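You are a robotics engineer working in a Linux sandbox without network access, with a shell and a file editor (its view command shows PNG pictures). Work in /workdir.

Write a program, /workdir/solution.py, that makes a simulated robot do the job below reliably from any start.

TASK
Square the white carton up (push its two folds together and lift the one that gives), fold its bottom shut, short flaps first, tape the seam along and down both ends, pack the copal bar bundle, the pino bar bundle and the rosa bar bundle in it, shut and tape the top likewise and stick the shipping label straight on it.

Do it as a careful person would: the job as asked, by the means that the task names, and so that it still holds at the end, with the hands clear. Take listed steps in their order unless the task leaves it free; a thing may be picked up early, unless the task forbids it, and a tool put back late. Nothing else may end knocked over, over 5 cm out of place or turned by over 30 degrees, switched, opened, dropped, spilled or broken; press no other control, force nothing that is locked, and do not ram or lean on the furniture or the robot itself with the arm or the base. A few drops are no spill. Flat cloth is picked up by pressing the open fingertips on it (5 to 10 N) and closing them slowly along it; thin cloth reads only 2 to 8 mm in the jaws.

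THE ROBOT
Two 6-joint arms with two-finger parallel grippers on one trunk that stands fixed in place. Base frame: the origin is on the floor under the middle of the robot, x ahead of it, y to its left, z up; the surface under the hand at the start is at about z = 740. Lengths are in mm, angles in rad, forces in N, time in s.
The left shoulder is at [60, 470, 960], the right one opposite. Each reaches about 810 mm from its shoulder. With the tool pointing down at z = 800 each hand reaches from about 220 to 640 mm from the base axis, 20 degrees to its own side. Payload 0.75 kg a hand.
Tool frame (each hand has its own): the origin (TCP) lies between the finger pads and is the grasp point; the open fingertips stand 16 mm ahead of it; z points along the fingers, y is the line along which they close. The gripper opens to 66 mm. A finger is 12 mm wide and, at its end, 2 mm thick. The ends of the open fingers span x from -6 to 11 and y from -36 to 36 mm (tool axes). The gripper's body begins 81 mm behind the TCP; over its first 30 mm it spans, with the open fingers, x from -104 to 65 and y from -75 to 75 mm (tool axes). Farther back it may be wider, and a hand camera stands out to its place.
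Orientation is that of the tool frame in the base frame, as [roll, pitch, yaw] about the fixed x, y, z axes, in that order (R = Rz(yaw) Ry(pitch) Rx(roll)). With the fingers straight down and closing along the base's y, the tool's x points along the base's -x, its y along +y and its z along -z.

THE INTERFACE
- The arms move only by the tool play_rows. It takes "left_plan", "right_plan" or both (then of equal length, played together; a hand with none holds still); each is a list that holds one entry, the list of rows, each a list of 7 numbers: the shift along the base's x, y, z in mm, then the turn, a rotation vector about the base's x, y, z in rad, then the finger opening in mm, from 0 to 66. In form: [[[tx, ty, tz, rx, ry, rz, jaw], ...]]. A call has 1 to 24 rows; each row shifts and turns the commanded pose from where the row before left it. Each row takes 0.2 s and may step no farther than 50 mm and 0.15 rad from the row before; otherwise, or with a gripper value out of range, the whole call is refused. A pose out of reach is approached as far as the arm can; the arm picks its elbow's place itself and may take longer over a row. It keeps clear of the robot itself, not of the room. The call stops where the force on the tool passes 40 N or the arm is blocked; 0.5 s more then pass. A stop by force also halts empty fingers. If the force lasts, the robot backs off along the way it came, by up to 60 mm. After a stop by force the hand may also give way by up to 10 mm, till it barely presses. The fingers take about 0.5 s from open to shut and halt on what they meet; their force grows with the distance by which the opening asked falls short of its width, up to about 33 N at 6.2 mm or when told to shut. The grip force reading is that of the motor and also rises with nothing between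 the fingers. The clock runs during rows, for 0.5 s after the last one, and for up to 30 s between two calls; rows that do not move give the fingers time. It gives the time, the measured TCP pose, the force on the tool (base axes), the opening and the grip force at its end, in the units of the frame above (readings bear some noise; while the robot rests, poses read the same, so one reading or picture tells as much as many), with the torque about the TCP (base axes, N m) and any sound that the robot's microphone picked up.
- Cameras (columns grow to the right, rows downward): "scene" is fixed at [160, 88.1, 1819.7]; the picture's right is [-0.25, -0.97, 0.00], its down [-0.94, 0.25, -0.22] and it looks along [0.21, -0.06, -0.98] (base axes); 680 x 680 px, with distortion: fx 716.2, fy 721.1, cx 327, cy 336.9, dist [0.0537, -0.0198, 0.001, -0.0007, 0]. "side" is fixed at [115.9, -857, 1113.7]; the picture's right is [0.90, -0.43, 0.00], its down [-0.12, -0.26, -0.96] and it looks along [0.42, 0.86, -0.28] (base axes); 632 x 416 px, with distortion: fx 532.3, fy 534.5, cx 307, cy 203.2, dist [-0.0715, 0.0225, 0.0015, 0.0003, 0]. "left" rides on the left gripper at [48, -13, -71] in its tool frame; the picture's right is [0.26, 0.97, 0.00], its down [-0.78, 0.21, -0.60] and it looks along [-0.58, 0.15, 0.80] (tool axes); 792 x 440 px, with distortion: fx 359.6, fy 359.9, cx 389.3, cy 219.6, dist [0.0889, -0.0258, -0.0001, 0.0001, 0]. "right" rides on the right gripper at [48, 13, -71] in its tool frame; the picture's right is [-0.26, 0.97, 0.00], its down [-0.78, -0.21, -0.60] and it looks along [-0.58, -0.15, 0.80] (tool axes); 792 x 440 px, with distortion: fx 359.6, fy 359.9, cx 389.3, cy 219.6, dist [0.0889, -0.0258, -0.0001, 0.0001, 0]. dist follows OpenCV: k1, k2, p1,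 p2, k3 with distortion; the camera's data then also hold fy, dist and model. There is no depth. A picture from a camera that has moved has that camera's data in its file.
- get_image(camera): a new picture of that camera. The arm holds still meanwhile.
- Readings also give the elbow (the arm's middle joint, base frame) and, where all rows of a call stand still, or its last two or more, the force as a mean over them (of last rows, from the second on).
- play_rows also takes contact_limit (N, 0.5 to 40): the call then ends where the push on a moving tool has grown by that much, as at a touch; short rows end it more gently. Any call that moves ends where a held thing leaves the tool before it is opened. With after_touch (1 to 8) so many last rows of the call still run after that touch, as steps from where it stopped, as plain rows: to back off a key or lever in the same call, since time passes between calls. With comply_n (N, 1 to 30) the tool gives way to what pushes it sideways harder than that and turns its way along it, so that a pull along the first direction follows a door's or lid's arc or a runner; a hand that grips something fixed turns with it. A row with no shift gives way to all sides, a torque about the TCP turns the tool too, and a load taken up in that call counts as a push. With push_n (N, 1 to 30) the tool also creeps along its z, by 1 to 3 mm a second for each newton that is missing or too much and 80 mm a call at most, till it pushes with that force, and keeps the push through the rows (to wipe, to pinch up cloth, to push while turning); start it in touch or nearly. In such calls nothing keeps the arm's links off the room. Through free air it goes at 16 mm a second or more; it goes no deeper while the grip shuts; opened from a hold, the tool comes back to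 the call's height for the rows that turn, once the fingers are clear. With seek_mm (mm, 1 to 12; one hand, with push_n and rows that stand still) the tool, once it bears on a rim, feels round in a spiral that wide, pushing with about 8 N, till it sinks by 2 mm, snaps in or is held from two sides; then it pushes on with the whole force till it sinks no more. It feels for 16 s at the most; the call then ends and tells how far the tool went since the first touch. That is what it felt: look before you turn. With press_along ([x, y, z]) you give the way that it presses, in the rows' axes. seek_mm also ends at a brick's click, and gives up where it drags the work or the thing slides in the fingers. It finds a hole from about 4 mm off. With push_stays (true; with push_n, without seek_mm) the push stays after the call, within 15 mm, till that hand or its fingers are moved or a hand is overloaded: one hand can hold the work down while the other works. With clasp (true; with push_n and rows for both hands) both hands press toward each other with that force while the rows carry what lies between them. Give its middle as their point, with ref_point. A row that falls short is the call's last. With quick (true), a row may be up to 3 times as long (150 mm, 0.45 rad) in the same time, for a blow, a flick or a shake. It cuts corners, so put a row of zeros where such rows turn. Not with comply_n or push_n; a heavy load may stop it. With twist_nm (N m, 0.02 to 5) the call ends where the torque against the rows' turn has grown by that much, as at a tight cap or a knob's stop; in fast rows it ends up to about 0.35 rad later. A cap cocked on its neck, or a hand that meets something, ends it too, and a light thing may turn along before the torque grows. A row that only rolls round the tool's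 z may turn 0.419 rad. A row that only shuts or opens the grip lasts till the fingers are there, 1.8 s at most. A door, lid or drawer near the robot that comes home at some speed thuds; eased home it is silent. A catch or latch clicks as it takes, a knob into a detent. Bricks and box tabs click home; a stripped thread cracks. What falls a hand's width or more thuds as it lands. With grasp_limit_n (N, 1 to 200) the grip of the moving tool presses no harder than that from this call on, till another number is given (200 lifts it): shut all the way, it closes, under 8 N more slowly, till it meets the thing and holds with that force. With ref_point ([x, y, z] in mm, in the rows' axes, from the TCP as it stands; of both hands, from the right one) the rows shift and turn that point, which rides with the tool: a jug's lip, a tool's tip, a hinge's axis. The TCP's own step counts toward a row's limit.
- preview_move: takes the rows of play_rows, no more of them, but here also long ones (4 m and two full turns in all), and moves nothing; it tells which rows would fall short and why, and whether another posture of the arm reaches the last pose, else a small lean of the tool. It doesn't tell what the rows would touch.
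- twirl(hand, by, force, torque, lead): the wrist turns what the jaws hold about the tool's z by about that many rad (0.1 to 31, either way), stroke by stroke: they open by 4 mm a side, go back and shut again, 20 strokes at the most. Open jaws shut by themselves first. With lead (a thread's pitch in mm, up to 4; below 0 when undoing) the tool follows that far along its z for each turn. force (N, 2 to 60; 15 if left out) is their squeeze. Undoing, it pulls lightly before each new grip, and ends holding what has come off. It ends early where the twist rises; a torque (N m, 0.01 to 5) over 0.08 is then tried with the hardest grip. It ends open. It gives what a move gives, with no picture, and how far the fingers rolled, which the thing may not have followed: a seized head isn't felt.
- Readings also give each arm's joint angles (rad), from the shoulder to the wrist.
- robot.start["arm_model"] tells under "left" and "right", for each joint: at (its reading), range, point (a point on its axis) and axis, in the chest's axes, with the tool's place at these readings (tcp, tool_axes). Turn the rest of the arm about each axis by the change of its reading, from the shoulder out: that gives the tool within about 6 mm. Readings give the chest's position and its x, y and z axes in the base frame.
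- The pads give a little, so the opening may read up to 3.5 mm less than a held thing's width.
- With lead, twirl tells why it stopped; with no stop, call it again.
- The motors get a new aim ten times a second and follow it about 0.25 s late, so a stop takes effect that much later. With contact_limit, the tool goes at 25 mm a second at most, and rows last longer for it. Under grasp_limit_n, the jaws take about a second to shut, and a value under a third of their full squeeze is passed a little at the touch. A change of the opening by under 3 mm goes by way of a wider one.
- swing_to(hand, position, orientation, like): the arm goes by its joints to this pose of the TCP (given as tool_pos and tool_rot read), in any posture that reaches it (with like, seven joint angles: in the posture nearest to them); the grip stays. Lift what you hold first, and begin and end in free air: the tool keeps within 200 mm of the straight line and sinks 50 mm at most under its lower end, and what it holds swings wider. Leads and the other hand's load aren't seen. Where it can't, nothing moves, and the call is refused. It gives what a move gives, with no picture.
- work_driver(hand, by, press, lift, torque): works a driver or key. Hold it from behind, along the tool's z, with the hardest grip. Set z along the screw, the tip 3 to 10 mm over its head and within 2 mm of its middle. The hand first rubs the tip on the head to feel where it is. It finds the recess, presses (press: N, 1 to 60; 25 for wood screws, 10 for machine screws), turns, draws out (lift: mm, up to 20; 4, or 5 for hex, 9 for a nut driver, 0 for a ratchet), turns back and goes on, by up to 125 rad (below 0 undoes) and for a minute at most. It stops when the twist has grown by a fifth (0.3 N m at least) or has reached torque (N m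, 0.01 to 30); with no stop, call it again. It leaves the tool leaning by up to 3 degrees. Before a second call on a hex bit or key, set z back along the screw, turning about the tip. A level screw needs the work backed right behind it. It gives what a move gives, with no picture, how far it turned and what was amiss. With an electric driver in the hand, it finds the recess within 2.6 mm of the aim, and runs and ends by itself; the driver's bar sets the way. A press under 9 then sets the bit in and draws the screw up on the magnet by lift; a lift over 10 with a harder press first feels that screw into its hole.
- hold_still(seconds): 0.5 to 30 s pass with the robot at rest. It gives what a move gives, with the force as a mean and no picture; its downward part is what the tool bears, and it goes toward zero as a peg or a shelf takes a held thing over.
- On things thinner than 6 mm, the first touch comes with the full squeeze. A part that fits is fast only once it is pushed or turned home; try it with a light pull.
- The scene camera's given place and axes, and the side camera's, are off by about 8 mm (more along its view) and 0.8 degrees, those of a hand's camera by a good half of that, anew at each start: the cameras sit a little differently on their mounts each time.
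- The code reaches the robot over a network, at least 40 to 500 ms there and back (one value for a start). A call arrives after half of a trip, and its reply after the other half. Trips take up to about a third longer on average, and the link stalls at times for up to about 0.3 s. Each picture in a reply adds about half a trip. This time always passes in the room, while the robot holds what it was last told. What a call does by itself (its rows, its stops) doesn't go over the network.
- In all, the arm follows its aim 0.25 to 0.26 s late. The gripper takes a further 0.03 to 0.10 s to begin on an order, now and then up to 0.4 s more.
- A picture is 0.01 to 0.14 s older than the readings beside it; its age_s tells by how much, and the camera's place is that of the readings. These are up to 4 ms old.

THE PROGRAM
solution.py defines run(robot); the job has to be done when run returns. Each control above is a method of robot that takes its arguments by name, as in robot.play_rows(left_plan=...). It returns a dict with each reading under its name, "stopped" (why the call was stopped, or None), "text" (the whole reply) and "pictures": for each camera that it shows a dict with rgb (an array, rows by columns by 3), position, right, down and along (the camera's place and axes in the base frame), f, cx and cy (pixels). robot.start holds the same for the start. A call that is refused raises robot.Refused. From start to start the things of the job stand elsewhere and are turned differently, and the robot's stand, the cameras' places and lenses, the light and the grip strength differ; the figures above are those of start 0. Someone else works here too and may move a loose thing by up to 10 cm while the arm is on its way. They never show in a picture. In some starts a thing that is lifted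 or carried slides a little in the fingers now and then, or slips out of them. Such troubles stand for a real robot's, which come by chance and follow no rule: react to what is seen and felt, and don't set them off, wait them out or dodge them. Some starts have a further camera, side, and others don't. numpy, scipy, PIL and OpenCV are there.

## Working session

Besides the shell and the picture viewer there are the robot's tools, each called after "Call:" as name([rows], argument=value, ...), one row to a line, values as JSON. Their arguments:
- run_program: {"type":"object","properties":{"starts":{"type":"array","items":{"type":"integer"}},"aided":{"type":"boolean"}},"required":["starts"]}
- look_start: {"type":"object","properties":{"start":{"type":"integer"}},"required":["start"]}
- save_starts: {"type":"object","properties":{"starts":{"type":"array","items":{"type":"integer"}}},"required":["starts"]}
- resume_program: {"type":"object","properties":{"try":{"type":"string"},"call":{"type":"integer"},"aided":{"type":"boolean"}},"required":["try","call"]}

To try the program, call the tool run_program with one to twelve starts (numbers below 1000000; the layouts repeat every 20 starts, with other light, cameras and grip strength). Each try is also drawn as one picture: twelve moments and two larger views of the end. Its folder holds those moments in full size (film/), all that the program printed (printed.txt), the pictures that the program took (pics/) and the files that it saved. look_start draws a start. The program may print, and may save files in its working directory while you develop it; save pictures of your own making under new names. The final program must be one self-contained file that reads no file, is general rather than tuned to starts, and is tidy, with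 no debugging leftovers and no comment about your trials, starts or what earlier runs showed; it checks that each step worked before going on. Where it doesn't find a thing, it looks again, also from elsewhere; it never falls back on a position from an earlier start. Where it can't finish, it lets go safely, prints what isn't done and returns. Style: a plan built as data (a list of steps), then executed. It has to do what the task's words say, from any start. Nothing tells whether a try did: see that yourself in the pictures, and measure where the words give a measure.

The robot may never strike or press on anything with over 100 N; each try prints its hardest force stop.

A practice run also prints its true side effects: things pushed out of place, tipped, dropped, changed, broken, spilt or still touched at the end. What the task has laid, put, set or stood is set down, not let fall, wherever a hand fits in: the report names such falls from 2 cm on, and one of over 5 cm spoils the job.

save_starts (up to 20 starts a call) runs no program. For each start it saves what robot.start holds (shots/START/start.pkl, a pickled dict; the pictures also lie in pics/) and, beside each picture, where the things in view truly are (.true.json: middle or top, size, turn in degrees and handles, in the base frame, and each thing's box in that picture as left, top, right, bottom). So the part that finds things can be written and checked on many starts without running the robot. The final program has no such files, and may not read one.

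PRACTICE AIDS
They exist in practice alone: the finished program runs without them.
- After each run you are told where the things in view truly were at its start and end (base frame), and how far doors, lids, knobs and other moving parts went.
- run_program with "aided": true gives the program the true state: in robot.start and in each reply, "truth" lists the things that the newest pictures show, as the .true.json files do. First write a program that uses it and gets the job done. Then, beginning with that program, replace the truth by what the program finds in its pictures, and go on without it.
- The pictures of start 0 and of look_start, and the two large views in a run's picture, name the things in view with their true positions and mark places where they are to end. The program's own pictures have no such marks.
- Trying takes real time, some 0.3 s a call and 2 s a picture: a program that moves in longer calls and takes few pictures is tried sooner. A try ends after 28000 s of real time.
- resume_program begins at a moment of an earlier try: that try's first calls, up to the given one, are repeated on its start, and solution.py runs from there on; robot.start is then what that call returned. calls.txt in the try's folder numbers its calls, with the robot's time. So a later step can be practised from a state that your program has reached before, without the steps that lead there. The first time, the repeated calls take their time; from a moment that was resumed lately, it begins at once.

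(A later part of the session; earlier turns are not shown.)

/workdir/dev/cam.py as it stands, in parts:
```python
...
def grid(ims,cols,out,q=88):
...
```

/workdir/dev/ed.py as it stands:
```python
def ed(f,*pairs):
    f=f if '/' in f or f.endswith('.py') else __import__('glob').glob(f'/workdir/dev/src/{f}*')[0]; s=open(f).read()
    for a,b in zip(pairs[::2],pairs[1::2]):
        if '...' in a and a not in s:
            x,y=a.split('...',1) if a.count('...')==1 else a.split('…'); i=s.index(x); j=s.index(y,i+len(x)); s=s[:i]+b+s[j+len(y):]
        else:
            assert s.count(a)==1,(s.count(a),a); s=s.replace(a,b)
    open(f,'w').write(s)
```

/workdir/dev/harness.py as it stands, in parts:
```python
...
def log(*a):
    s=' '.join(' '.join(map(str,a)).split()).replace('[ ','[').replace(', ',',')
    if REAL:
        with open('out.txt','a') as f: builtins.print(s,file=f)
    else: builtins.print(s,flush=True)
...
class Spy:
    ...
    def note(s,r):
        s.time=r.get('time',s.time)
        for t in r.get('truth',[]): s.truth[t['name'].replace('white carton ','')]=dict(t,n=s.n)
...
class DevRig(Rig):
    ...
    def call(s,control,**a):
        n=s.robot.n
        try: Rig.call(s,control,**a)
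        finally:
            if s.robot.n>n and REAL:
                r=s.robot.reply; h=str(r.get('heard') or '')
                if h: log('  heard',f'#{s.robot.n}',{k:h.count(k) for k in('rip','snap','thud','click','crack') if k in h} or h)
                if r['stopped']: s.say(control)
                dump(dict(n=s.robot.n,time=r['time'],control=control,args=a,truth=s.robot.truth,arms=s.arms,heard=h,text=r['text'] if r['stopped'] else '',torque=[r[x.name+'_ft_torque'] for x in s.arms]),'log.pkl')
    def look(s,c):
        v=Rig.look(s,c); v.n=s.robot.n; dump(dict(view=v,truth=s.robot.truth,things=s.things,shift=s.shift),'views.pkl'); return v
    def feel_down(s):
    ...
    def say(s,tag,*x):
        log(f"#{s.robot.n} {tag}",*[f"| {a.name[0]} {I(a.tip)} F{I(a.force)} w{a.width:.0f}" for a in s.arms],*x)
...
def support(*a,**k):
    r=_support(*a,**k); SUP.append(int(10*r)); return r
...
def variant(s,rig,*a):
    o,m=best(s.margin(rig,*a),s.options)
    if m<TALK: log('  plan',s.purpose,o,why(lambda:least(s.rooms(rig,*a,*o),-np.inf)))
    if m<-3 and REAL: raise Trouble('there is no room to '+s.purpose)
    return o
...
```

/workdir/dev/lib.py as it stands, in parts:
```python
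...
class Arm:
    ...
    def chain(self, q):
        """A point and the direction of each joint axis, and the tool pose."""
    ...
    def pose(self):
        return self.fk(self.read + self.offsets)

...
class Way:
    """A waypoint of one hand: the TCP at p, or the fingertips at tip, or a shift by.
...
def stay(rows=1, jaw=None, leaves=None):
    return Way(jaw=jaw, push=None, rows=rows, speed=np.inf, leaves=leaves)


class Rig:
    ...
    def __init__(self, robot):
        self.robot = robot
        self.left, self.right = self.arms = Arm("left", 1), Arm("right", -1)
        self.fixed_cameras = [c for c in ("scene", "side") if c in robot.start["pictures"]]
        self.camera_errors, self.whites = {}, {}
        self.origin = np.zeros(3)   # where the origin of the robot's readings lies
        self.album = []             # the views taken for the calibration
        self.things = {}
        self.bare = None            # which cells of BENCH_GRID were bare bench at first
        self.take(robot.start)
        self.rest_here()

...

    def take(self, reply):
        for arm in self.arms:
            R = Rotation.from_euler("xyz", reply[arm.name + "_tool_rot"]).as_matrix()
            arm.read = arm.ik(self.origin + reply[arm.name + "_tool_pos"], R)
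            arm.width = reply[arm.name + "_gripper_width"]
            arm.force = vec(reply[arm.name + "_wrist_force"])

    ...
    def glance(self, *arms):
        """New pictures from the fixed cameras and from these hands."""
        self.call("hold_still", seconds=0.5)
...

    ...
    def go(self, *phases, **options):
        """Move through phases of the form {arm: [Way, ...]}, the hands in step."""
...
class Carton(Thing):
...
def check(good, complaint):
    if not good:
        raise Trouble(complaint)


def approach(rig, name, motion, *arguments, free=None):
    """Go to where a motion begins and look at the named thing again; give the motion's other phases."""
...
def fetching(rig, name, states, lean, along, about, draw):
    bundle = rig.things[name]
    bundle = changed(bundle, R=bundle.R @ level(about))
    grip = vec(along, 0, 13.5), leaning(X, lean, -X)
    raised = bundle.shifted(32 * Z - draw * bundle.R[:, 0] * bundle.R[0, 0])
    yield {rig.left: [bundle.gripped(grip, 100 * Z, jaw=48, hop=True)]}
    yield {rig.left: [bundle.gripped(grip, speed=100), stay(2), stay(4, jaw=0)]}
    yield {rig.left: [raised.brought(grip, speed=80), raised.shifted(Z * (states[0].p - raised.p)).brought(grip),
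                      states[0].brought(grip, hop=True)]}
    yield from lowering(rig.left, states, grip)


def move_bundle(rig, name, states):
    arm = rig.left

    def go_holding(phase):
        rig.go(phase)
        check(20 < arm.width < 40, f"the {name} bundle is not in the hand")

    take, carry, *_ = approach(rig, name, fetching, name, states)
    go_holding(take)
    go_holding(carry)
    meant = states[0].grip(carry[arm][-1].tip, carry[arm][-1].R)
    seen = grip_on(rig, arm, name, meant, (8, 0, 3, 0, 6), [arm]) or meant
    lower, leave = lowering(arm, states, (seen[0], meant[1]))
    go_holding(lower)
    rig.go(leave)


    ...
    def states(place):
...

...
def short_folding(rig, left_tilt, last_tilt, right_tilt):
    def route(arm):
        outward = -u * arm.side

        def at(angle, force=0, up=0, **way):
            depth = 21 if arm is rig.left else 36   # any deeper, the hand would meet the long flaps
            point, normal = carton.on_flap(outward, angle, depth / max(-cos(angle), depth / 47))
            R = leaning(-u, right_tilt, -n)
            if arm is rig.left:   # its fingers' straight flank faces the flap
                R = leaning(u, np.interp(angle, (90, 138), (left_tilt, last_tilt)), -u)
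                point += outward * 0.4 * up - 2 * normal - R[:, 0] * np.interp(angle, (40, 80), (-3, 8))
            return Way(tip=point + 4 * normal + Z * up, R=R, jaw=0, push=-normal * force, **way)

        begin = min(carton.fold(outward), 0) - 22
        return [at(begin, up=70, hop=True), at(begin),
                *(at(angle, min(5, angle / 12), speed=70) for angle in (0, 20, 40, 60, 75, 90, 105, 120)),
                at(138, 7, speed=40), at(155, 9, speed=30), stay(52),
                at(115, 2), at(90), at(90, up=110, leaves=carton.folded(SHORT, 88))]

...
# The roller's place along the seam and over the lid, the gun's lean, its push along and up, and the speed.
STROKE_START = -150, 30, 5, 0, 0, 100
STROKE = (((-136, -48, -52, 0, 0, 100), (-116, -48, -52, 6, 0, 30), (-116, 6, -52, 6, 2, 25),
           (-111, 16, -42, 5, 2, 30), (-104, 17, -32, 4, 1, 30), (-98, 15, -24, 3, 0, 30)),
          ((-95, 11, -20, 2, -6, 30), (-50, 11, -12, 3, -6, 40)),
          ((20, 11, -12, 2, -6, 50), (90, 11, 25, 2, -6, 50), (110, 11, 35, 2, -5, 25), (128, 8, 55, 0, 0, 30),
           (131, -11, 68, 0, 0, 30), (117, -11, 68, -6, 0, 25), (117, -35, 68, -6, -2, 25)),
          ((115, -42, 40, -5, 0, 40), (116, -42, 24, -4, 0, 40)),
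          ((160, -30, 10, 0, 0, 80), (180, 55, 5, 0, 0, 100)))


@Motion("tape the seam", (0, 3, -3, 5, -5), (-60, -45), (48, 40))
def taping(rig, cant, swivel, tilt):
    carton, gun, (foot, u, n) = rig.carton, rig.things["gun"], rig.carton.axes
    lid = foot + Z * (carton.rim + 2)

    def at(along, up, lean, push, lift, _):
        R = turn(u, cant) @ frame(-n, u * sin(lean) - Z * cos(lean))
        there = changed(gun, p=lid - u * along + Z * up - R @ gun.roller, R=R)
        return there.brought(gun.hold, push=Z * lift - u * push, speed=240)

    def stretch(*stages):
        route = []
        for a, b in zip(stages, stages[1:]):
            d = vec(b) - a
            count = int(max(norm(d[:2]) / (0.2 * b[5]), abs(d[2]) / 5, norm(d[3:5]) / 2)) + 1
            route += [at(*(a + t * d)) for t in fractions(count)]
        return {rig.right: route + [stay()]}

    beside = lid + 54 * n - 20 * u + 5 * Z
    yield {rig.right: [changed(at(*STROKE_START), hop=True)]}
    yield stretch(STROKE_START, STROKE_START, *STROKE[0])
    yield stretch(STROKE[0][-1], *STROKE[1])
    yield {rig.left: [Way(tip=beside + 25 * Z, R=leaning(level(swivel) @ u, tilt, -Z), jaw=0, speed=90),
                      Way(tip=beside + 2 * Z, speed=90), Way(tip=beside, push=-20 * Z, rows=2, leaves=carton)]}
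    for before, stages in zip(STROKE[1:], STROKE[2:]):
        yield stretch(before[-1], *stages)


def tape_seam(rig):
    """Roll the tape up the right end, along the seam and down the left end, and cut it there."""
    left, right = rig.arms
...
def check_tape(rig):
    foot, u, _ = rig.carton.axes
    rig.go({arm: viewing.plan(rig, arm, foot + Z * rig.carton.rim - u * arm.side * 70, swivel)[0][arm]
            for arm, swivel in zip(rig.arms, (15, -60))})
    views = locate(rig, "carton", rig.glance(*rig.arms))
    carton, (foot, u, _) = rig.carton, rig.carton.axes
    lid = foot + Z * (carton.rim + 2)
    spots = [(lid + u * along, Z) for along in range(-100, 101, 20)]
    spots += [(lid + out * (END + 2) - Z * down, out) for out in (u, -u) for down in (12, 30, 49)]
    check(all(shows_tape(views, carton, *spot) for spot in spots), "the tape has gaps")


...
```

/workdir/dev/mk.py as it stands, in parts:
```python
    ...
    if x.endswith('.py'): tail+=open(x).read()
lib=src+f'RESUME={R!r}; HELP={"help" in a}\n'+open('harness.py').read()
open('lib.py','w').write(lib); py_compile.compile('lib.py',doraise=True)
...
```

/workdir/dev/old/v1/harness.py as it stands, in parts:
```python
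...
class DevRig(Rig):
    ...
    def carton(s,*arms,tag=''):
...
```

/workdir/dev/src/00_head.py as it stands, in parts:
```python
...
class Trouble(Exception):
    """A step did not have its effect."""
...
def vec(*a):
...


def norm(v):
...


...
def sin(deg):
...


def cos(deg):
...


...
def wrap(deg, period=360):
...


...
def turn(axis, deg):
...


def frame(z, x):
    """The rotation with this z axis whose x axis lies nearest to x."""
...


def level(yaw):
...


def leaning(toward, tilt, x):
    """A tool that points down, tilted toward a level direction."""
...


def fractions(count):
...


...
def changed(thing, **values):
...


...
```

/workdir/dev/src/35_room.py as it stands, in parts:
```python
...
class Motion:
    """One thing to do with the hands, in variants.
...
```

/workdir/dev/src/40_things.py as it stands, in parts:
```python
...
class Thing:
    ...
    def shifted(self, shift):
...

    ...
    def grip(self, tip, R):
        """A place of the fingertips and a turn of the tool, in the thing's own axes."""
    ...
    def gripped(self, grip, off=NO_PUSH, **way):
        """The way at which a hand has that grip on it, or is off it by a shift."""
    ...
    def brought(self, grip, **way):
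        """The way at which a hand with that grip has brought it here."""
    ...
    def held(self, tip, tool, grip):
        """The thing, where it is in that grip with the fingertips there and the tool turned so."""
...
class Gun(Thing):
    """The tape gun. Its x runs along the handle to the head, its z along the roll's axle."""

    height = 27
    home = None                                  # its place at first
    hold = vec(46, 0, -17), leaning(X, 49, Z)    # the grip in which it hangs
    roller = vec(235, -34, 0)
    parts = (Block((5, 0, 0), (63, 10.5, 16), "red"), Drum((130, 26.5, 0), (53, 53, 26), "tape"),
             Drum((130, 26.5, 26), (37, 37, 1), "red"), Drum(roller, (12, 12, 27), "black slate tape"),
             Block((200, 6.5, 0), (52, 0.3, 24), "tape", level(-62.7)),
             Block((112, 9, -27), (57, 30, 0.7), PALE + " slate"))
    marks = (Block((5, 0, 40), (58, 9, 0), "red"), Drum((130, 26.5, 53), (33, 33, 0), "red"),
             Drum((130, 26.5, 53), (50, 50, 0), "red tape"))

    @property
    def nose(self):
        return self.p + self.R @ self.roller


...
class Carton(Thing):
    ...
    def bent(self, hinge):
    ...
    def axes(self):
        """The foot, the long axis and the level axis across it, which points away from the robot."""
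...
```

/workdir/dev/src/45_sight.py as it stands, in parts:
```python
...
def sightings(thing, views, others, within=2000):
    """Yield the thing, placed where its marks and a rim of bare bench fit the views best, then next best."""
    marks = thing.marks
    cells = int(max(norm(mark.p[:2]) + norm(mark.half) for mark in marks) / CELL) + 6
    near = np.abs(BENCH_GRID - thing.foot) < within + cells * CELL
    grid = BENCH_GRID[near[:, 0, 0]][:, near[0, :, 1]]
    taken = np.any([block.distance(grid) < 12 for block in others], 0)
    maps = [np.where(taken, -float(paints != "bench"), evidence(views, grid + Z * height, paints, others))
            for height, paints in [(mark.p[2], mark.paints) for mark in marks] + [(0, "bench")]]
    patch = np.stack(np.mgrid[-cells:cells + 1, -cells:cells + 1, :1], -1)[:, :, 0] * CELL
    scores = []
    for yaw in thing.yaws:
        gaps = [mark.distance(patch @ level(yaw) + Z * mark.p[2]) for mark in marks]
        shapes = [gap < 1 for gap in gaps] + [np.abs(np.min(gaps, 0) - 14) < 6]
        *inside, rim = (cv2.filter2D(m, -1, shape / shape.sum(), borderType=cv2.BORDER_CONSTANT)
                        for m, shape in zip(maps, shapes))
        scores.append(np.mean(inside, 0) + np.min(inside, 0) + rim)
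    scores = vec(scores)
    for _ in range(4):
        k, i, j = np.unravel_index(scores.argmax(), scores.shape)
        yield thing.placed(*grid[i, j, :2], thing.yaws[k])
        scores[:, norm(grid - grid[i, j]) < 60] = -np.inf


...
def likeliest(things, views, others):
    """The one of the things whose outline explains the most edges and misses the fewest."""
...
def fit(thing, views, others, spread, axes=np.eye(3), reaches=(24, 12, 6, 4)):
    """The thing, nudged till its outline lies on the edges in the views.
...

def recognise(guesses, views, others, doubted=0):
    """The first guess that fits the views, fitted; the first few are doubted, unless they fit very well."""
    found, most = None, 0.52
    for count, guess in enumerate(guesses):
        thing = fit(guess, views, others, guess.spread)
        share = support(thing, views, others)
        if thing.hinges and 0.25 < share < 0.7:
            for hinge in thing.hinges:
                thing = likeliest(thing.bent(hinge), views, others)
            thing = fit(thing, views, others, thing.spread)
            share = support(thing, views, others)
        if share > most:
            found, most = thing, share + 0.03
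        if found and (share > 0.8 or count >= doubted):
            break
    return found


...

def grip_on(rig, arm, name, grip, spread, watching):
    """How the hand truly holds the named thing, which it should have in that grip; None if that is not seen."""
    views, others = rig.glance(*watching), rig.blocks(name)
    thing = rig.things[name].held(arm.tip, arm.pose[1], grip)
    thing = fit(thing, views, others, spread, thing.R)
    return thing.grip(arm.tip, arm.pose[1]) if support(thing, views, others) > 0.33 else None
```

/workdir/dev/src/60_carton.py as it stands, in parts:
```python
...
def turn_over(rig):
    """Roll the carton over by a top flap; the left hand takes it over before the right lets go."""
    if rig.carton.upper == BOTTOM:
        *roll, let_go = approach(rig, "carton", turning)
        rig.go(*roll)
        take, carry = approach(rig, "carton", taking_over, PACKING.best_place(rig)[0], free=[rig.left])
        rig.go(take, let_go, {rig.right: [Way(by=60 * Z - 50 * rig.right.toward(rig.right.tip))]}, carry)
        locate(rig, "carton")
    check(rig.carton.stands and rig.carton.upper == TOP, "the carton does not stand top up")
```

```bash
cd /workdir/dev && export OMP_NUM_THREADS=1 && python3 - <<'E'
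from ed import ed
ed('45','''        if thing.hinges and 0.25...            share = support(thing, views, others)
''','''        if thing.hinges and share < 0.75 and (share > 0.3 or count == 0):
            other = reshaped(thing, views, others)
            if support(other, views, others) > share + 0.08:
                thing, share = other, support(other, views, others)
''',
'def recognise(','''def reshaped(thing, views, others):
    """The thing, fitted with each of its hinges at the likeliest angle."""
    for hinge in thing.hinges:
        thing = likeliest(thing.bent(hinge), views, others)
    return fit(thing, views, others, thing.spread)


def recognise(''',
'''        found = recognise(itertools.chain([thing], sightings...return some
''','''        for state in dict.fromkeys((thing, rig.last_seen.get(name, thing))):
            found = recognise(itertools.chain([state], sightings(state, some, others, within)), some, others, 1)
            if found:
                rig.last_seen[name] = rig.note(found)
                return some
''',
'''        scores[:, norm(grid - grid[i, j]) < 60] = -np.inf''','''        alike = np.abs(wrap(vec(thing.yaws) - thing.yaws[k], 360)) < 50
        scores[alike[:, None, None] & (norm(grid - grid[i, j]) < 60)] = -np.inf''',
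'''def grip_on(rig, arm, name, grip, spread, watching):''','''def grip_on(rig, arm, name, grip, spread, watching, slides=(0,)):''',
'''    thing = fit(thing, views, others, spread, thing.R)
''','''    fits = [fit(thing.shifted(thing.R[:, 0] * slide), views, others, spread, thing.R) for slide in slides]
    thing = likeliest(fits, views, others)
''')
ed('30','''        self.things = {}
''','''        self.things = {}            # by name, as they should be by now
        self.last_seen = {}
''','''    def take(self, reply):
''','''    def take(self, reply):
        self.heard = str(reply.get("heard"))
''')
ed('55','''    take, carry, *_ = approach...[arm]) or meant
''','''    def seen_grip():
        return grip_on(rig, arm, name, meant, (8, 0, 3, 0, 6), [arm], (0, 30, -30, 60, -60)) or meant

    take, carry, *_ = approach(rig, name, fetching, name, states)
    meant = states[0].grip(carry[arm][-1].tip, carry[arm][-1].R)
    go_holding(take)
    check(abs(seen_grip()[0][0] - meant[0][0]) < 20, f"the {name} bundle has moved")
    go_holding(carry)
''','(seen[0], meant[1])','(seen_grip()[0], meant[1])',
'[bundle.gripped(grip, speed=100), stay(2), stay(4, jaw=0)]','[bundle.gripped(grip, 18 * Z), bundle.gripped(grip, speed=30), stay(2), stay(4, jaw=0)]')
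ed('60','''        rig.go(*roll)
''','''        before = rig.carton
        rig.go(*roll)
        if shows_tape(rig.glance(), before, before.foot + Z * before.rim, Z):
            rig.note(before)
            raise Trouble("the carton has not come along")
''')
ed('65','''            R = leaning(-u, right_tilt, -n)
''','''            R, push = leaning(-u, right_tilt, -n), -normal * force
''','''(-3, 8))
            return Way(tip=point + 4 * normal + Z * up, R=R, jaw=0, push=-normal * force, **way)''','''(-3, 8))
                push -= Z * max(force - 5, 0)
            return Way(tip=point + 4 * normal + Z * up, R=R, jaw=0, push=push, **way)''',
'''90, 105, 120)),
                at(138, 7, speed=40), at(155, 9, speed=30)''','''90, 105)),
                at(120, 7, speed=70), at(138, 10, speed=40), at(155, 11, speed=30)''',
'''STROKE_START = -150...def shows_tape''','''STROKE_START = -150, 30, 5, 0, 0, 100
STROKE = ((STROKE_START, (-136, -48, -52, 0, 0, 100)),
          ((-115, -48, -52, 8, 0, 30), (-115, -12, -55, 8, 2, 25)),
          ((-115, 9, -55, 8, 2, 25), (-110, 20, -42, 5, 2, 30), (-101, 21, -28, 3, 1, 30), (-93, 18, -18, 2, 0, 30),
           (-93, 10, -15, 0, -7, 30), (-50, 10, -12, 3, -7, 40)),
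          ((20, 10, -12, 2, -7, 50), (90, 8, 25, 2, -7, 50), (110, 8, 35, 2, -6, 25), (128, 8, 55, 0, 0, 30),
           (131, -11, 68, 0, 0, 30), (116, -11, 68, -8, 0, 25), (116, -35, 68, -8, -2, 25)),
          ((115, -42, 40, -5, 0, 40), (116, -42, 24, -4, 0, 40)),
          ((160, -30, 10, 0, 0, 80), (180, 55, 5, 0, 0, 100)))


@Motion("tape the seam", (0, 3, -3, 5, -5), (-60, -45), (48, 40))
def taping(rig, cant, swivel, tilt):
    carton, gun, (foot, u, n) = rig.carton, rig.things["gun"], rig.carton.axes
    lid = foot + Z * (carton.rim + 2)

    def at(along, up, lean, push, lift, _):
        R = turn(u, cant) @ frame(-n, u * sin(lean) - Z * cos(lean))
        there = changed(gun, p=lid - u * along + Z * up - R @ gun.roller, R=R)
        return there.brought(gun.hold, push=gun.firmness * (Z * lift - u * push), speed=240)

    def stretch(*stages):
        route = []
        for a, b in zip(stages, stages[1:]):
            d = vec(b) - a
            count = int(max(norm(d[:2]) / (0.2 * b[5]), abs(d[2]) / 5, norm(d[3:5]) / 2)) + 1
            route += [at(*(a + t * d)) for t in fractions(count)]
        return {rig.right: route + [stay()]}

    beside = lid + 54 * n - 20 * u + 5 * Z
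    stroke = [stretch(before[-1], *stages) for before, stages in zip([[STROKE_START], *STROKE], STROKE)]
    yield {rig.right: [changed(at(*STROKE_START), hop=True)]}
    yield from stroke[:3]
    yield {rig.left: [Way(tip=beside + 25 * Z, R=leaning(level(swivel) @ u, tilt, -Z), jaw=0, speed=90),
                      Way(tip=beside + 2 * Z, speed=90), Way(tip=beside, push=-20 * Z, rows=2, leaves=carton)]}
    yield from stroke[3:]


def press_harder(rig):
    gun = rig.things["gun"]
    rig.note(changed(gun, firmness=min(gun.firmness + 0.3, 1.6)))


def tape_seam(rig):
    """Roll the tape up the right end, along the seam and down the left end, and cut it there."""
    (left, right), variant = rig.arms, taping.variant(rig)
    rig.go(next(taping.phases(rig, *variant)), {left: [Way(push=-22 * Z)]})
    hold = grip_on(rig, right, "gun", Gun.hold, (5, 1, 5, 0, 4, 0.3), rig.arms)
    check(hold, "the gun does not hang as it should")
    rig.note(changed(rig.things["gun"], hold=hold))
    for _ in range(3):
        _, lower, stick, climb, *rest = taping.phases(rig, *variant)
        rig.go({right: [Way(by=15 * rig.carton.axes[1]), lower[right][-2]]} if right.push.any() else lower, stick)
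        if "rip" in rig.heard:
            break
        press_harder(rig)
    rig.go(climb)
    gun = rig.things["gun"]
    if norm(gun.held(right.tip, right.pose[1], hold).nose - gun.nose) > 25:   # caught at the flaps' ends
        rig.go({right: [Way(by=25 * Z, speed=30), stay(), climb[right][-2]]})
    rig.go({left: [Way(by=25 * Z, speed=90)]}, *rest, {left: [Way(by=30 * Z), Way(by=60 * Z + 100 * Y)]})


def shows_tape''',
'''    check(all(shows_tape(views, carton, *spot) for spot in spots), "the tape has gaps")
''','''    if not all(shows_tape(views, carton, *spot) for spot in spots):
        press_harder(rig)
        raise Trouble("the tape has gaps")
''')
ed('40','''    roller = vec(235''','''    firmness = 1.0                               # how hard it is pressed on, against the usual
    roller = vec(235''')
ed('harness.py',"""                if r['stopped']: s.say(control)
""","""                if r['stopped']: s.say(control)
                for k in r:
                    if 'out of reach' in k: s.say(control); log('#0',k,r[k])
""")
E
grep -n 'def wrap' -A3 src/00_head.py; ./mk.py;  (timeout 400 python3 dry.py 30 31 33 28 2>&1 | cut -c1-330 | tail -50)
```

```text
58:def wrap(deg, period=360):
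59-    return (deg + period / 2) % period - period / 2
60-
61-
23 05:48
*31 sim377 cpu6 2:lay [340 215 25] m11 0s | 3:lay [320 275 25] m11 0s | 5:work [377 -118 -78] m10 3s | 7:work [355 -150 -40] m14 0s | 8:work [355 -150 -40] m14 0s | 15:work [350 -110 -62] m12 0s | 16 TROUBLE the carton has not come along
*33 sim384 cpu11 3:lay [520 170 0] m13 0s | 4:lay [280 215 -90] m14 0s | 5:work [377 -136 -72] m12 7s | 7:work [355 -150 -40] m14 0s | 7:plan stand the carton up (15,25,-30,38) m1 thing | 8:work [355 -150 -40] m14 0s | 15:work [350 -110 -62] m12 0s | 16 TROUBLE the carton has not come along
*28 sim372 cpu3 3:lay [500 185 25] m13 0s | 4:lay [300 215 -90] m12 1s | 5:work [395 -100 -84] m13 0s | 7:work [355 -150 -40] m14 0s | 8:work [355 -150 -40] m14 0s | 15:work [350 -110 -62] m12 0s | 16 TROUBLE the carton has not come along
*30 sim363 cpu55 4:lay [320 365 0] m22 0s | 5:work [377 -136 -84] m7 4s | 7:work [337 -168 -46] m9 23s | 8:work [337 -168 -46] m9 24s | 15:work [350 -110 -62] m12 0s | 16 TROUBLE the carton has not come along
```

```bash
cd /workdir/dev && ls && wc -l src/* && cat dry.py && cat mk.py
```

```text
__pycache__
cam.py
cl.py
dry.py
e61.py
e65.py
ed.py
f
gl.py
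harness.py
lay.py
layouts.pkl
lib.py
lo.py
mk.py
mm.py
o
old
p
p1.py
pen.py
pt.py
rs.py
rv.py
show.py
src
surveys
sv.py
t1.py
t2.py
t3.py
tl.py
up.py
vw.py
  114 src/00_head.py
   63 src/05_shapes.py
   97 src/10_arm.py
  159 src/20_cam.py
  215 src/30_rig.py
  205 src/35_room.py
  261 src/40_things.py
  206 src/45_sight.py
   82 src/50_start.py
  106 src/55_bundles.py
  188 src/60_carton.py
  279 src/65_flaps.py
  140 src/70_plan.py
 2115 total
# dry.py [layouts]: kinematic dry run of the whole plan
import lib; from lib import *
import sys
class Fake:
    class Refused(Exception): pass
    def __init__(s,g): s.g=g; s.start={}; s.t=0
    def out(s,t):
        s.t+=t; r=dict(time=s.t,stopped=None)
        for a in s.g.arms:
            p,R=a.fk(a.ik(*a.goal)-a.offsets); fs=[f.name for f in traceback.extract_stack()]; w=33 if 'move_bundle' in fs else 21 if a.side<0 and ('take_gun' in fs or a.carried[0]) else 0
            r.update({a.name+'_tool_pos':p-s.g.origin,a.name+'_tool_rot':Rotation.from_matrix(R).as_euler('xyz'),a.name+'_gripper_width':max(a.jaw,w),a.name+'_wrist_force':[0,0,0],'heard':'snap'})
        return r
    def play_rows(s,**k): return s.out(len((k.get('left_plan') or k['right_plan'])[0])*.2+.8)
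    def swing_to(s,**k): return s.out(3)
    def hold_still(s,seconds): return s.out(seconds+.3)
DevRig.look=lambda s,c:None; DevRig.true=lambda *a:None
def _loc(g,name,views=None,free=None):
    if not views: overview(g,g.things[name].p,0,free)
lib.shows_tape=lambda *a:True; lib.locate=_loc; lib.grip_on=lambda g,a,n,grip,*r:grip; lib.evidence=lambda v,p,*a:np.ones(p.shape[:-1])
def rig_of(s):
    g=loads(f'/workdir/dev/surveys/{s}.pkl')[0]; g.robot=Spy(Fake(g)); return g
def f(s,upto=99):
    g=rig_of(s); O=[]; t0=time.time()
    for i,st in enumerate(PLAN[:upto]):
        if i<2: continue
        lib.log=lambda *a:O.append(f'{i}:'+' '.join(map(str,a)).strip().replace('choose ',''))
        try: st.action(g,*st.arguments)
        except Trouble as e: O.append(f'{i} TROUBLE {e}'); break
    log(f'*{s} sim{g.robot.time:.0f} cpu{time.time()-t0:.0f}',' | '.join(O)); return g
if __name__=='__main__':
    from multiprocessing import Pool
    def h(s): f(s,int(os.environ.get('UPTO',99)))
    Pool(2).map(h,[int(a) for a in sys.argv[1:]] or range(20,40),1)
#!/usr/bin/env python3
# mk.py [final] [help] [tries=N] [stop=I] [RUN_start:stepindex ...] [extra.py] -> solution.py and dev/lib.py
import sys,glob,py_compile,os,time,re
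os.chdir('/workdir/dev'); a=sys.argv[1:]; R=[]; tail=''
src=''.join(open(f).read() for f in sorted(glob.glob('src/*.py')))
for x in a:
    if ':' in x:
        r,i=x.split(':'); r=r.replace('_','_start') if 'start' not in r else r; d=(glob.glob(f'/workdir/runs/{r}')or glob.glob(f'/workdir/runs/{r}*'))[0]; n=int(i[1:]) if i[0]=='#' else int(re.search(rf'^={i} \S+ #(\d+)',open(d+'/out.txt').read(),re.M)[1]); assert re.search(rf'^=\d+ \S+ #{n} ',open(d+'/out.txt').read(),re.M),'no such mark'; R.append((os.path.basename(d),n)); print('resume',*R[-1])
    if x.startswith('tries='): tail+=f'TRIES={x[6:]}\n'
    if x.startswith('stop='): tail+=f'del PLAN[{x[5:]}:]\n'
    if x.startswith('split='): tail+='SPLIT[%s]=%s\n'%tuple(x[6:].split(','))
    if x.endswith('.py'): tail+=open(x).read()
lib=src+f'RESUME={R!r}; HELP={"help" in a}\n'+open('harness.py').read()
open('lib.py','w').write(lib); py_compile.compile('lib.py',doraise=True)
if a: open('../solution.py','w').write(src if 'final' in a else lib+tail)
print(time.strftime('%d %H:%M'))
```

```bash
cd /workdir/dev && cat src/70_plan.py && cat src/30_rig.py
```

```text
# ---------------------------------------------------------------- where the carton is worked on

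class Station:
    """A kind of work on the carton: about where the arms do it best, and the motions that it takes."""

    offsets = vec(mixes((0, 18, -18, 36, -36, 55), (0, -18, 18, -36, 36, -60, -90), (0, -6, 6, -12, 12)))

    def __init__(self, usual, motions):
        self.usual, self.motions = vec(usual), motions

    def margin(self, rig, mover, place, enough):
        def rooms():
            yield there.carton.foot[0] - rig.bench_front - 40
            yield clearance(there.carton, rig.blocks("carton") + [STAND]) - 5
            for motion, *arguments in self.motions(there):
                yield motion.room(there, *arguments, enough=enough)
            if mover:
                yield mover.room(rig, place, enough=enough - 5) + 5

        there = rig.supposing(rig.carton.placed(*place))
        return least(rooms(), enough)

    def best_place(self, rig, mover=None):
        """The place with the most room, among those that the mover can bring the carton to, and that room."""
        return best(functools.partial(self.margin, rig, mover), self.usual + self.offsets, -4)


SQUARING = Station((395, -100, -84), lambda rig: [(squaring,), (upending, TAPING.usual)])
TAPING = Station((355, -150, -40), lambda rig: [(short_folding,), (long_folding,), (taping,)])
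TURNING = Station((350, -110, -62), lambda rig: [(turning,)])
PACKING = Station((347, -100, -62), lambda rig: [(parting,), *((spreading, arm) for arm in rig.arms),
                                                 *((fetching, name, slot(rig, name))
                                                   for name in BUNDLES if name in rig.things)])
LABELLING = Station((368, -135, -55), lambda rig: [(labelling,)])


def bring(rig, station):
    """Move the carton, unless it is square and there is room for the work where it is."""
    for attempt in range(3):
        carton = rig.carton
        room = station.margin(rig, None, carton.place, -4)
        square = not carton.stands or abs(carton.opened - 90) < (5, 6, 7)[attempt]
        if square and room > (4, 1, -3)[attempt] or not (carton.flat or carton.stands):
            return
        mover = dragging if carton.flat else carrying if np.abs(carton.folds[SHORT]).max() < 35 else clasping
        place, more = station.best_place(rig, mover)
        if square and room > max(more - 3, -3):
            return
        check(more > -3, "there is no room for the carton")
        check(attempt < 2, "the carton does not stay where it is put")
        rig.go(*approach(rig, "carton", mover, place))
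        locate(rig, "carton")


# ---------------------------------------------------------------- the plan

class Step:
    """What is to be done, how, and how many steps before it are to be done again if it fails."""

    def __init__(self, title, action, *arguments, back=0):
        self.title, self.action, self.arguments, self.back = title, action, arguments, back


def shutting(end):
    return [Step(f"place the carton to shut its {end}", bring, TAPING),
            Step(f"fold the short {end} flaps", fold_short_flaps, back=1),
            Step(f"fold the long {end} flaps", fold_long_flaps, back=2),
            Step(f"take the tape gun for the {end}", take_gun, back=1),
            Step(f"tape the {end}", tape_seam, back=4),
            Step(f"lay the tape gun back after the {end}", return_gun),
            Step(f"check the tape on the {end}", check_tape, back=6)]


PLAN = [Step("calibrate the arms and cameras", calibrate),
        Step("find the things", survey, back=1),
        *(Step(f"lay the {name} bundle aside", make_room, name) for name in BUNDLES[::-1]),
        Step("place the flat carton", bring, SQUARING),
        Step("square the carton", square_up, back=1),
        Step("stand the carton bottom up", stand_up),
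        *shutting("bottom"),
        Step("place the carton to turn it over", bring, TURNING),
        Step("turn the carton over", turn_over),
        Step("place the carton to pack it", bring, PACKING),
        Step("spread the long top flaps", spread_long_flaps, back=1),
        Step("pack the copal bundle", pack, "copal"),
        Step("pack the pino bundle", pack, "pino"),
        Step("part the packed bundles", part_bundles),
        Step("pack the rosa bundle", pack, "rosa"),
        *shutting("top"),
        Step("place the carton to label it", bring, LABELLING),
        Step("stick the label on", stick_label)]
TRIES = 3


def let_go(rig):
    """Lay down what the hands hold, and take them clear."""
    for arm in rig.arms:
        if arm.width < 10:
            arm.carried = 0.0, Z
        rig.go({arm: [Way(jaw=None if arm.carried[0] else min(arm.width + 10, 66), rows=3),
                      Way(*within_reach(arm, arm.goal[0] + 30 * Z - 30 * arm.goal[1][:, 2], arm.goal[1]), speed=60)]},
               grasp_limit_n=200)
    return_gun(rig)
    rig.park(*rig.arms)


def attempt(rig, title, action, *arguments):
    try:
        action(rig, *arguments)
    except Trouble as trouble:
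        print(f"Could not {title}: {trouble}.")
        return False
    return True


def recover(rig):
    any(attempt(rig, "take the hands clear", let_go) for _ in range(TRIES))
    if rig.bare is not None:
        attempt(rig, "find the carton again", locate, "carton")


def execute(rig, index=0):
    failures = collections.Counter()
    while index < len(PLAN):
        step = PLAN[index]
        if attempt(rig, step.title, step.action, *step.arguments):
            index += 1
            continue
        recover(rig)
        failures[step] += 1
        if failures[step] == TRIES:
            print("Not done: " + "; ".join(step.title for step in PLAN[index:]) + ".")
            return
        index -= step.back
    if attempt(rig, "take the hands clear", let_go):
        print("The carton is packed, taped and labelled.")


def run(robot):
    execute(Rig(robot))
# ---------------------------------------------------------------- the robot

NO_PUSH = np.zeros(3)
CALL_ROWS = 24


class Way:
    """A waypoint of one hand: the TCP at p, or the fingertips at tip, or a shift by.

    Turn and jaw stay as they are if left out; the push ends unless it is given again.
    The hand goes there in a straight line, or with hop by any route through free air.
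    leaves is a thing that the hand acts on, as it is meant to be by then.
    """

    def __init__(self, p=None, R=None, jaw=None, tip=None, by=None, push=NO_PUSH,
                 rows=1, speed=150, hop=False, leaves=None):
        self.p, self.R, self.jaw, self.tip, self.by, self.push = p, R, jaw, tip, by, push
        self.rows, self.speed, self.hop, self.leaves = rows, speed, hop, leaves

    def after(self, p, R, jaw, push=NO_PUSH):
        R = R if self.R is None else self.R
        if self.p is not None:
            p = self.p
        if self.tip is not None:
            p = self.tip - TIP * R[:, 2]
        if self.by is not None:
            p = p + self.by
        return p, R, jaw if self.jaw is None else self.jaw, push if self.push is None else self.push


def stay(rows=1, jaw=None, leaves=None):
    return Way(jaw=jaw, push=None, rows=rows, speed=np.inf, leaves=leaves)


class Rig:
    """The robot, moved and read in true coordinates, and what it knows of the bench."""

    def __init__(self, robot):
        self.robot = robot
        self.left, self.right = self.arms = Arm("left", 1), Arm("right", -1)
        self.fixed_cameras = [c for c in ("scene", "side") if c in robot.start["pictures"]]
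        self.camera_errors, self.whites = {}, {}
        self.origin = np.zeros(3)   # where the origin of the robot's readings lies
        self.album = []             # the views taken for the calibration
        self.things = {}            # by name, as they should be by now
        self.last_seen = {}
        self.bare = None            # which cells of BENCH_GRID were bare bench at first
        self.take(robot.start)
        self.rest_here()

    @property
    def carton(self):
        return self.things["carton"]

    @property
    def bench_front(self):
        return BENCH_GRID[np.argmax(self.bare.sum(1) > 60), 0, 0]

    def is_bare(self, points):
        cells = np.rint((points - BENCH_GRID[0, 0]) / CELL).astype(int)[:, :2]
        return self.bare[tuple(np.clip(cells, 0, vec(self.bare.shape) - 1).astype(int).T)].mean() > 0.95

    def other(self, arm):
        return self.right if arm is self.left else self.left

    def note(self, thing):
        self.things[thing.name] = thing
        return thing

    def supposing(self, thing):
        return changed(self, things={**self.things, thing.name: thing})

    def blocks(self, *but):
        """All that stands on the bench, but for the named things."""
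        return [block for name, thing in self.things.items() if name not in but for block in thing.blocks()]

    def shift_origin(self, shift):
        self.origin = self.origin + shift
        for arm in self.arms:
            arm.shoulder = arm.shoulder + shift
            arm.aim, arm.goal = ((p + shift, R) for p, R in (arm.aim, arm.goal))

    def take(self, reply):
        self.heard = str(reply.get("heard"))
        for arm in self.arms:
            R = Rotation.from_euler("xyz", reply[arm.name + "_tool_rot"]).as_matrix()
            arm.read = arm.ik(self.origin + reply[arm.name + "_tool_pos"], R)
            arm.width = reply[arm.name + "_gripper_width"]
            arm.force = vec(reply[arm.name + "_wrist_force"])

    def rest_here(self):
        self.unsure = {arm.name for arm in self.arms}
        for arm in self.arms:
            arm.aim, arm.goal, arm.push = arm.fk(arm.read), arm.pose, NO_PUSH

    def call(self, control, **arguments):
        try:
            reply = getattr(self.robot, control)(**arguments)
        except self.robot.Refused as refusal:
            self.rest_here()
            raise Trouble(f"a move was refused ({refusal})") from refusal
        self.take(reply)
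        if reply.get("stopped") or any("out of reach" in key for key in reply):
            self.rest_here()
            raise Trouble(f"a move was cut short ({reply['stopped'] or 'out of reach'})")

    def look(self, camera):
        picture = self.robot.get_image(camera=camera)["pictures"][camera]
        view = View(camera, picture, self.arms, self.origin).correct(self.camera_errors.get(camera, np.zeros(6)))
        return view.develop(self.whites[camera]) if self.whites else view

    def glance(self, *arms):
        """New pictures from the fixed cameras and from these hands."""
        self.call("hold_still", seconds=0.5)
        return [self.look(camera) for camera in (*self.fixed_cameras, *(arm.name for arm in arms))]

    def swing(self, arm, p, R):
        """Go to a pose by an absolute command, which also makes the aim known."""
        arm.aim = arm.aim_for(p, R, NO_PUSH)
        self.call("swing_to", hand=arm.name, position=(arm.aim[0] - self.origin).tolist(),
                  orientation=Rotation.from_matrix(arm.aim[1]).as_euler("xyz").tolist(),
                  like=np.insert(arm.ik(*arm.aim), 2, 0).tolist())
        self.unsure.discard(arm.name)

    def play(self, paths, **options):
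        """Follow {arm: [(p, R, jaw, push), ...]}, one entry a row."""
        for arm, path in paths.items():
            if min(arm.slack(*station[:2]) for station in path) < min(-4, arm.slack(*arm.goal) - 1):
                raise Trouble(f"the {arm.name} hand cannot reach there")
        rows = []
        for stations in zip(*paths.values()):
            steps = []
            for arm, (p, R, jaw, push) in zip(paths, stations):
                old, arm.aim, arm.jaw = arm.aim, arm.aim_for(p, R, push), jaw
                steps.append(np.r_[arm.aim[0] - old[0], rotvec(arm.aim[1] @ old[1].T), jaw])
            steps = vec(steps)
            parts = int(max(norm(steps[:, :3]).max() / 49, norm(steps[:, 3:6]).max() / 0.148)) + 1
            steps[:, :6] /= parts
            rows += [steps] * parts
        for first in range(0, len(rows), CALL_ROWS):
            plans = {arm.name + "_plan": [vec(rows[first:first + CALL_ROWS])[:, k].tolist()]
                     for k, arm in enumerate(paths)}
            self.call("play_rows", **plans, **options)

    def follow(self, legs, **options):
        """Move through [{arm: Way}, ...] in straight lines."""
        paths = {arm: [(*arm.goal, arm.jaw, arm.push)] for arm in legs[0]}
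        for leg in legs:
            ends = [(paths[arm][-1], way.after(*paths[arm][-1])) for arm, way in leg.items()]
            count = max(max(way.rows, int(np.ceil(stride(a, b) / (0.2 * way.speed) - 1e-6)))
                        for way, (a, b) in zip(leg.values(), ends))
            for path, (a, b) in zip(paths.values(), ends):
                path += [(a[0] + t * (b[0] - a[0]), spin(t * rotvec(b[1] @ a[1].T)) @ a[1],
                          b[2], a[3] + t * (b[3] - a[3])) for t in fractions(count)]
        self.play({arm: path[1:] for arm, path in paths.items()}, **options)

    def travel(self, leg):
        """Move to {arm: Way} through free air, by the plainest route that keeps clear."""
        routes, cargo = {}, {}
        for arm, way in leg.items():
            p, R, jaw, _ = way.after(*arm.goal, arm.jaw)
            routes[arm] = detours(arm, p, R, jaw, 250 if way.leaves else 500)
            if way.leaves:
                cargo[arm] = (way.leaves.points(30) - p) @ R
        blocks = self.blocks(*(way.leaves.name for way in leg.values() if way.leaves))

        def timed(waiting, *picks):
            moves = {arm: routes[arm][pick] for arm, pick in zip(routes, picks)}
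            if waiting:
                moves[waiting] = [stay()] * len(moves[self.other(waiting)]) + moves[waiting]
            return moves

        def margin(option, _):
            moves = timed(*option)
            return passage({arm: [stay()] + moves.get(arm, []) for arm in self.arms}, blocks, cargo)

        orders = (None, *leg) if len(leg) > 1 else (None,)
        options = mixes(orders, *(range(len(route)) for route in routes.values()))
        self.go(timed(*choose("move the hands", margin, options)))
        for arm in leg:
            if arm.name in self.unsure or norm(arm.pose[0] - arm.goal[0]) > 9:
                self.swing(arm, *arm.goal)

    def go(self, *phases, **options):
        """Move through phases of the form {arm: [Way, ...]}, the hands in step."""
        for phase in phases:
            legs = [dict(zip(phase, ways)) for ways in itertools.zip_longest(*phase.values(), fillvalue=stay())]
            for hops, some in itertools.groupby(legs, lambda leg: any(way.hop for way in leg.values())):
                some = list(some)
                if hops:
                    for leg in some:
                        self.travel({arm: way for arm, way in leg.items() if way.hop})
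                else:
                    self.follow(some, **options)
                self.things.update({way.leaves.name: way.leaves for leg in some for way in leg.values() if way.leaves})

    def park(self, *arms):
        arms = [arm for arm in arms if norm(arm.goal[0] - parked(arm)[0]) > 20]
        self.go({arm: [Way(*parked(arm), hop=True)] for arm in arms})

    def trim(self, arm, height):
        """Bring the fingertips as near to a height as the joints' friction lets them come."""
        for _ in range(4):
            if abs(height - arm.tip[2]) > 0.7:
                self.go({arm: [Way(by=0.7 * (height - arm.tip[2]) * Z)]})

    def feel_down(self):
        """Lower the hands bit by bit till they rest on the bench; give their tips' heights over it."""
        free = {arm: arm.force[2] for arm in self.arms}
        for _ in range(7):
            self.go({arm: [Way(by=-1.5 * Z)] for arm in free})
            free = {arm: min(force, arm.force[2]) for arm, force in free.items() if arm.force[2] < force + 4.5}
        return {arm: np.clip(arm.tip[2] - TABLE, -4, 3) for arm in self.arms}
```

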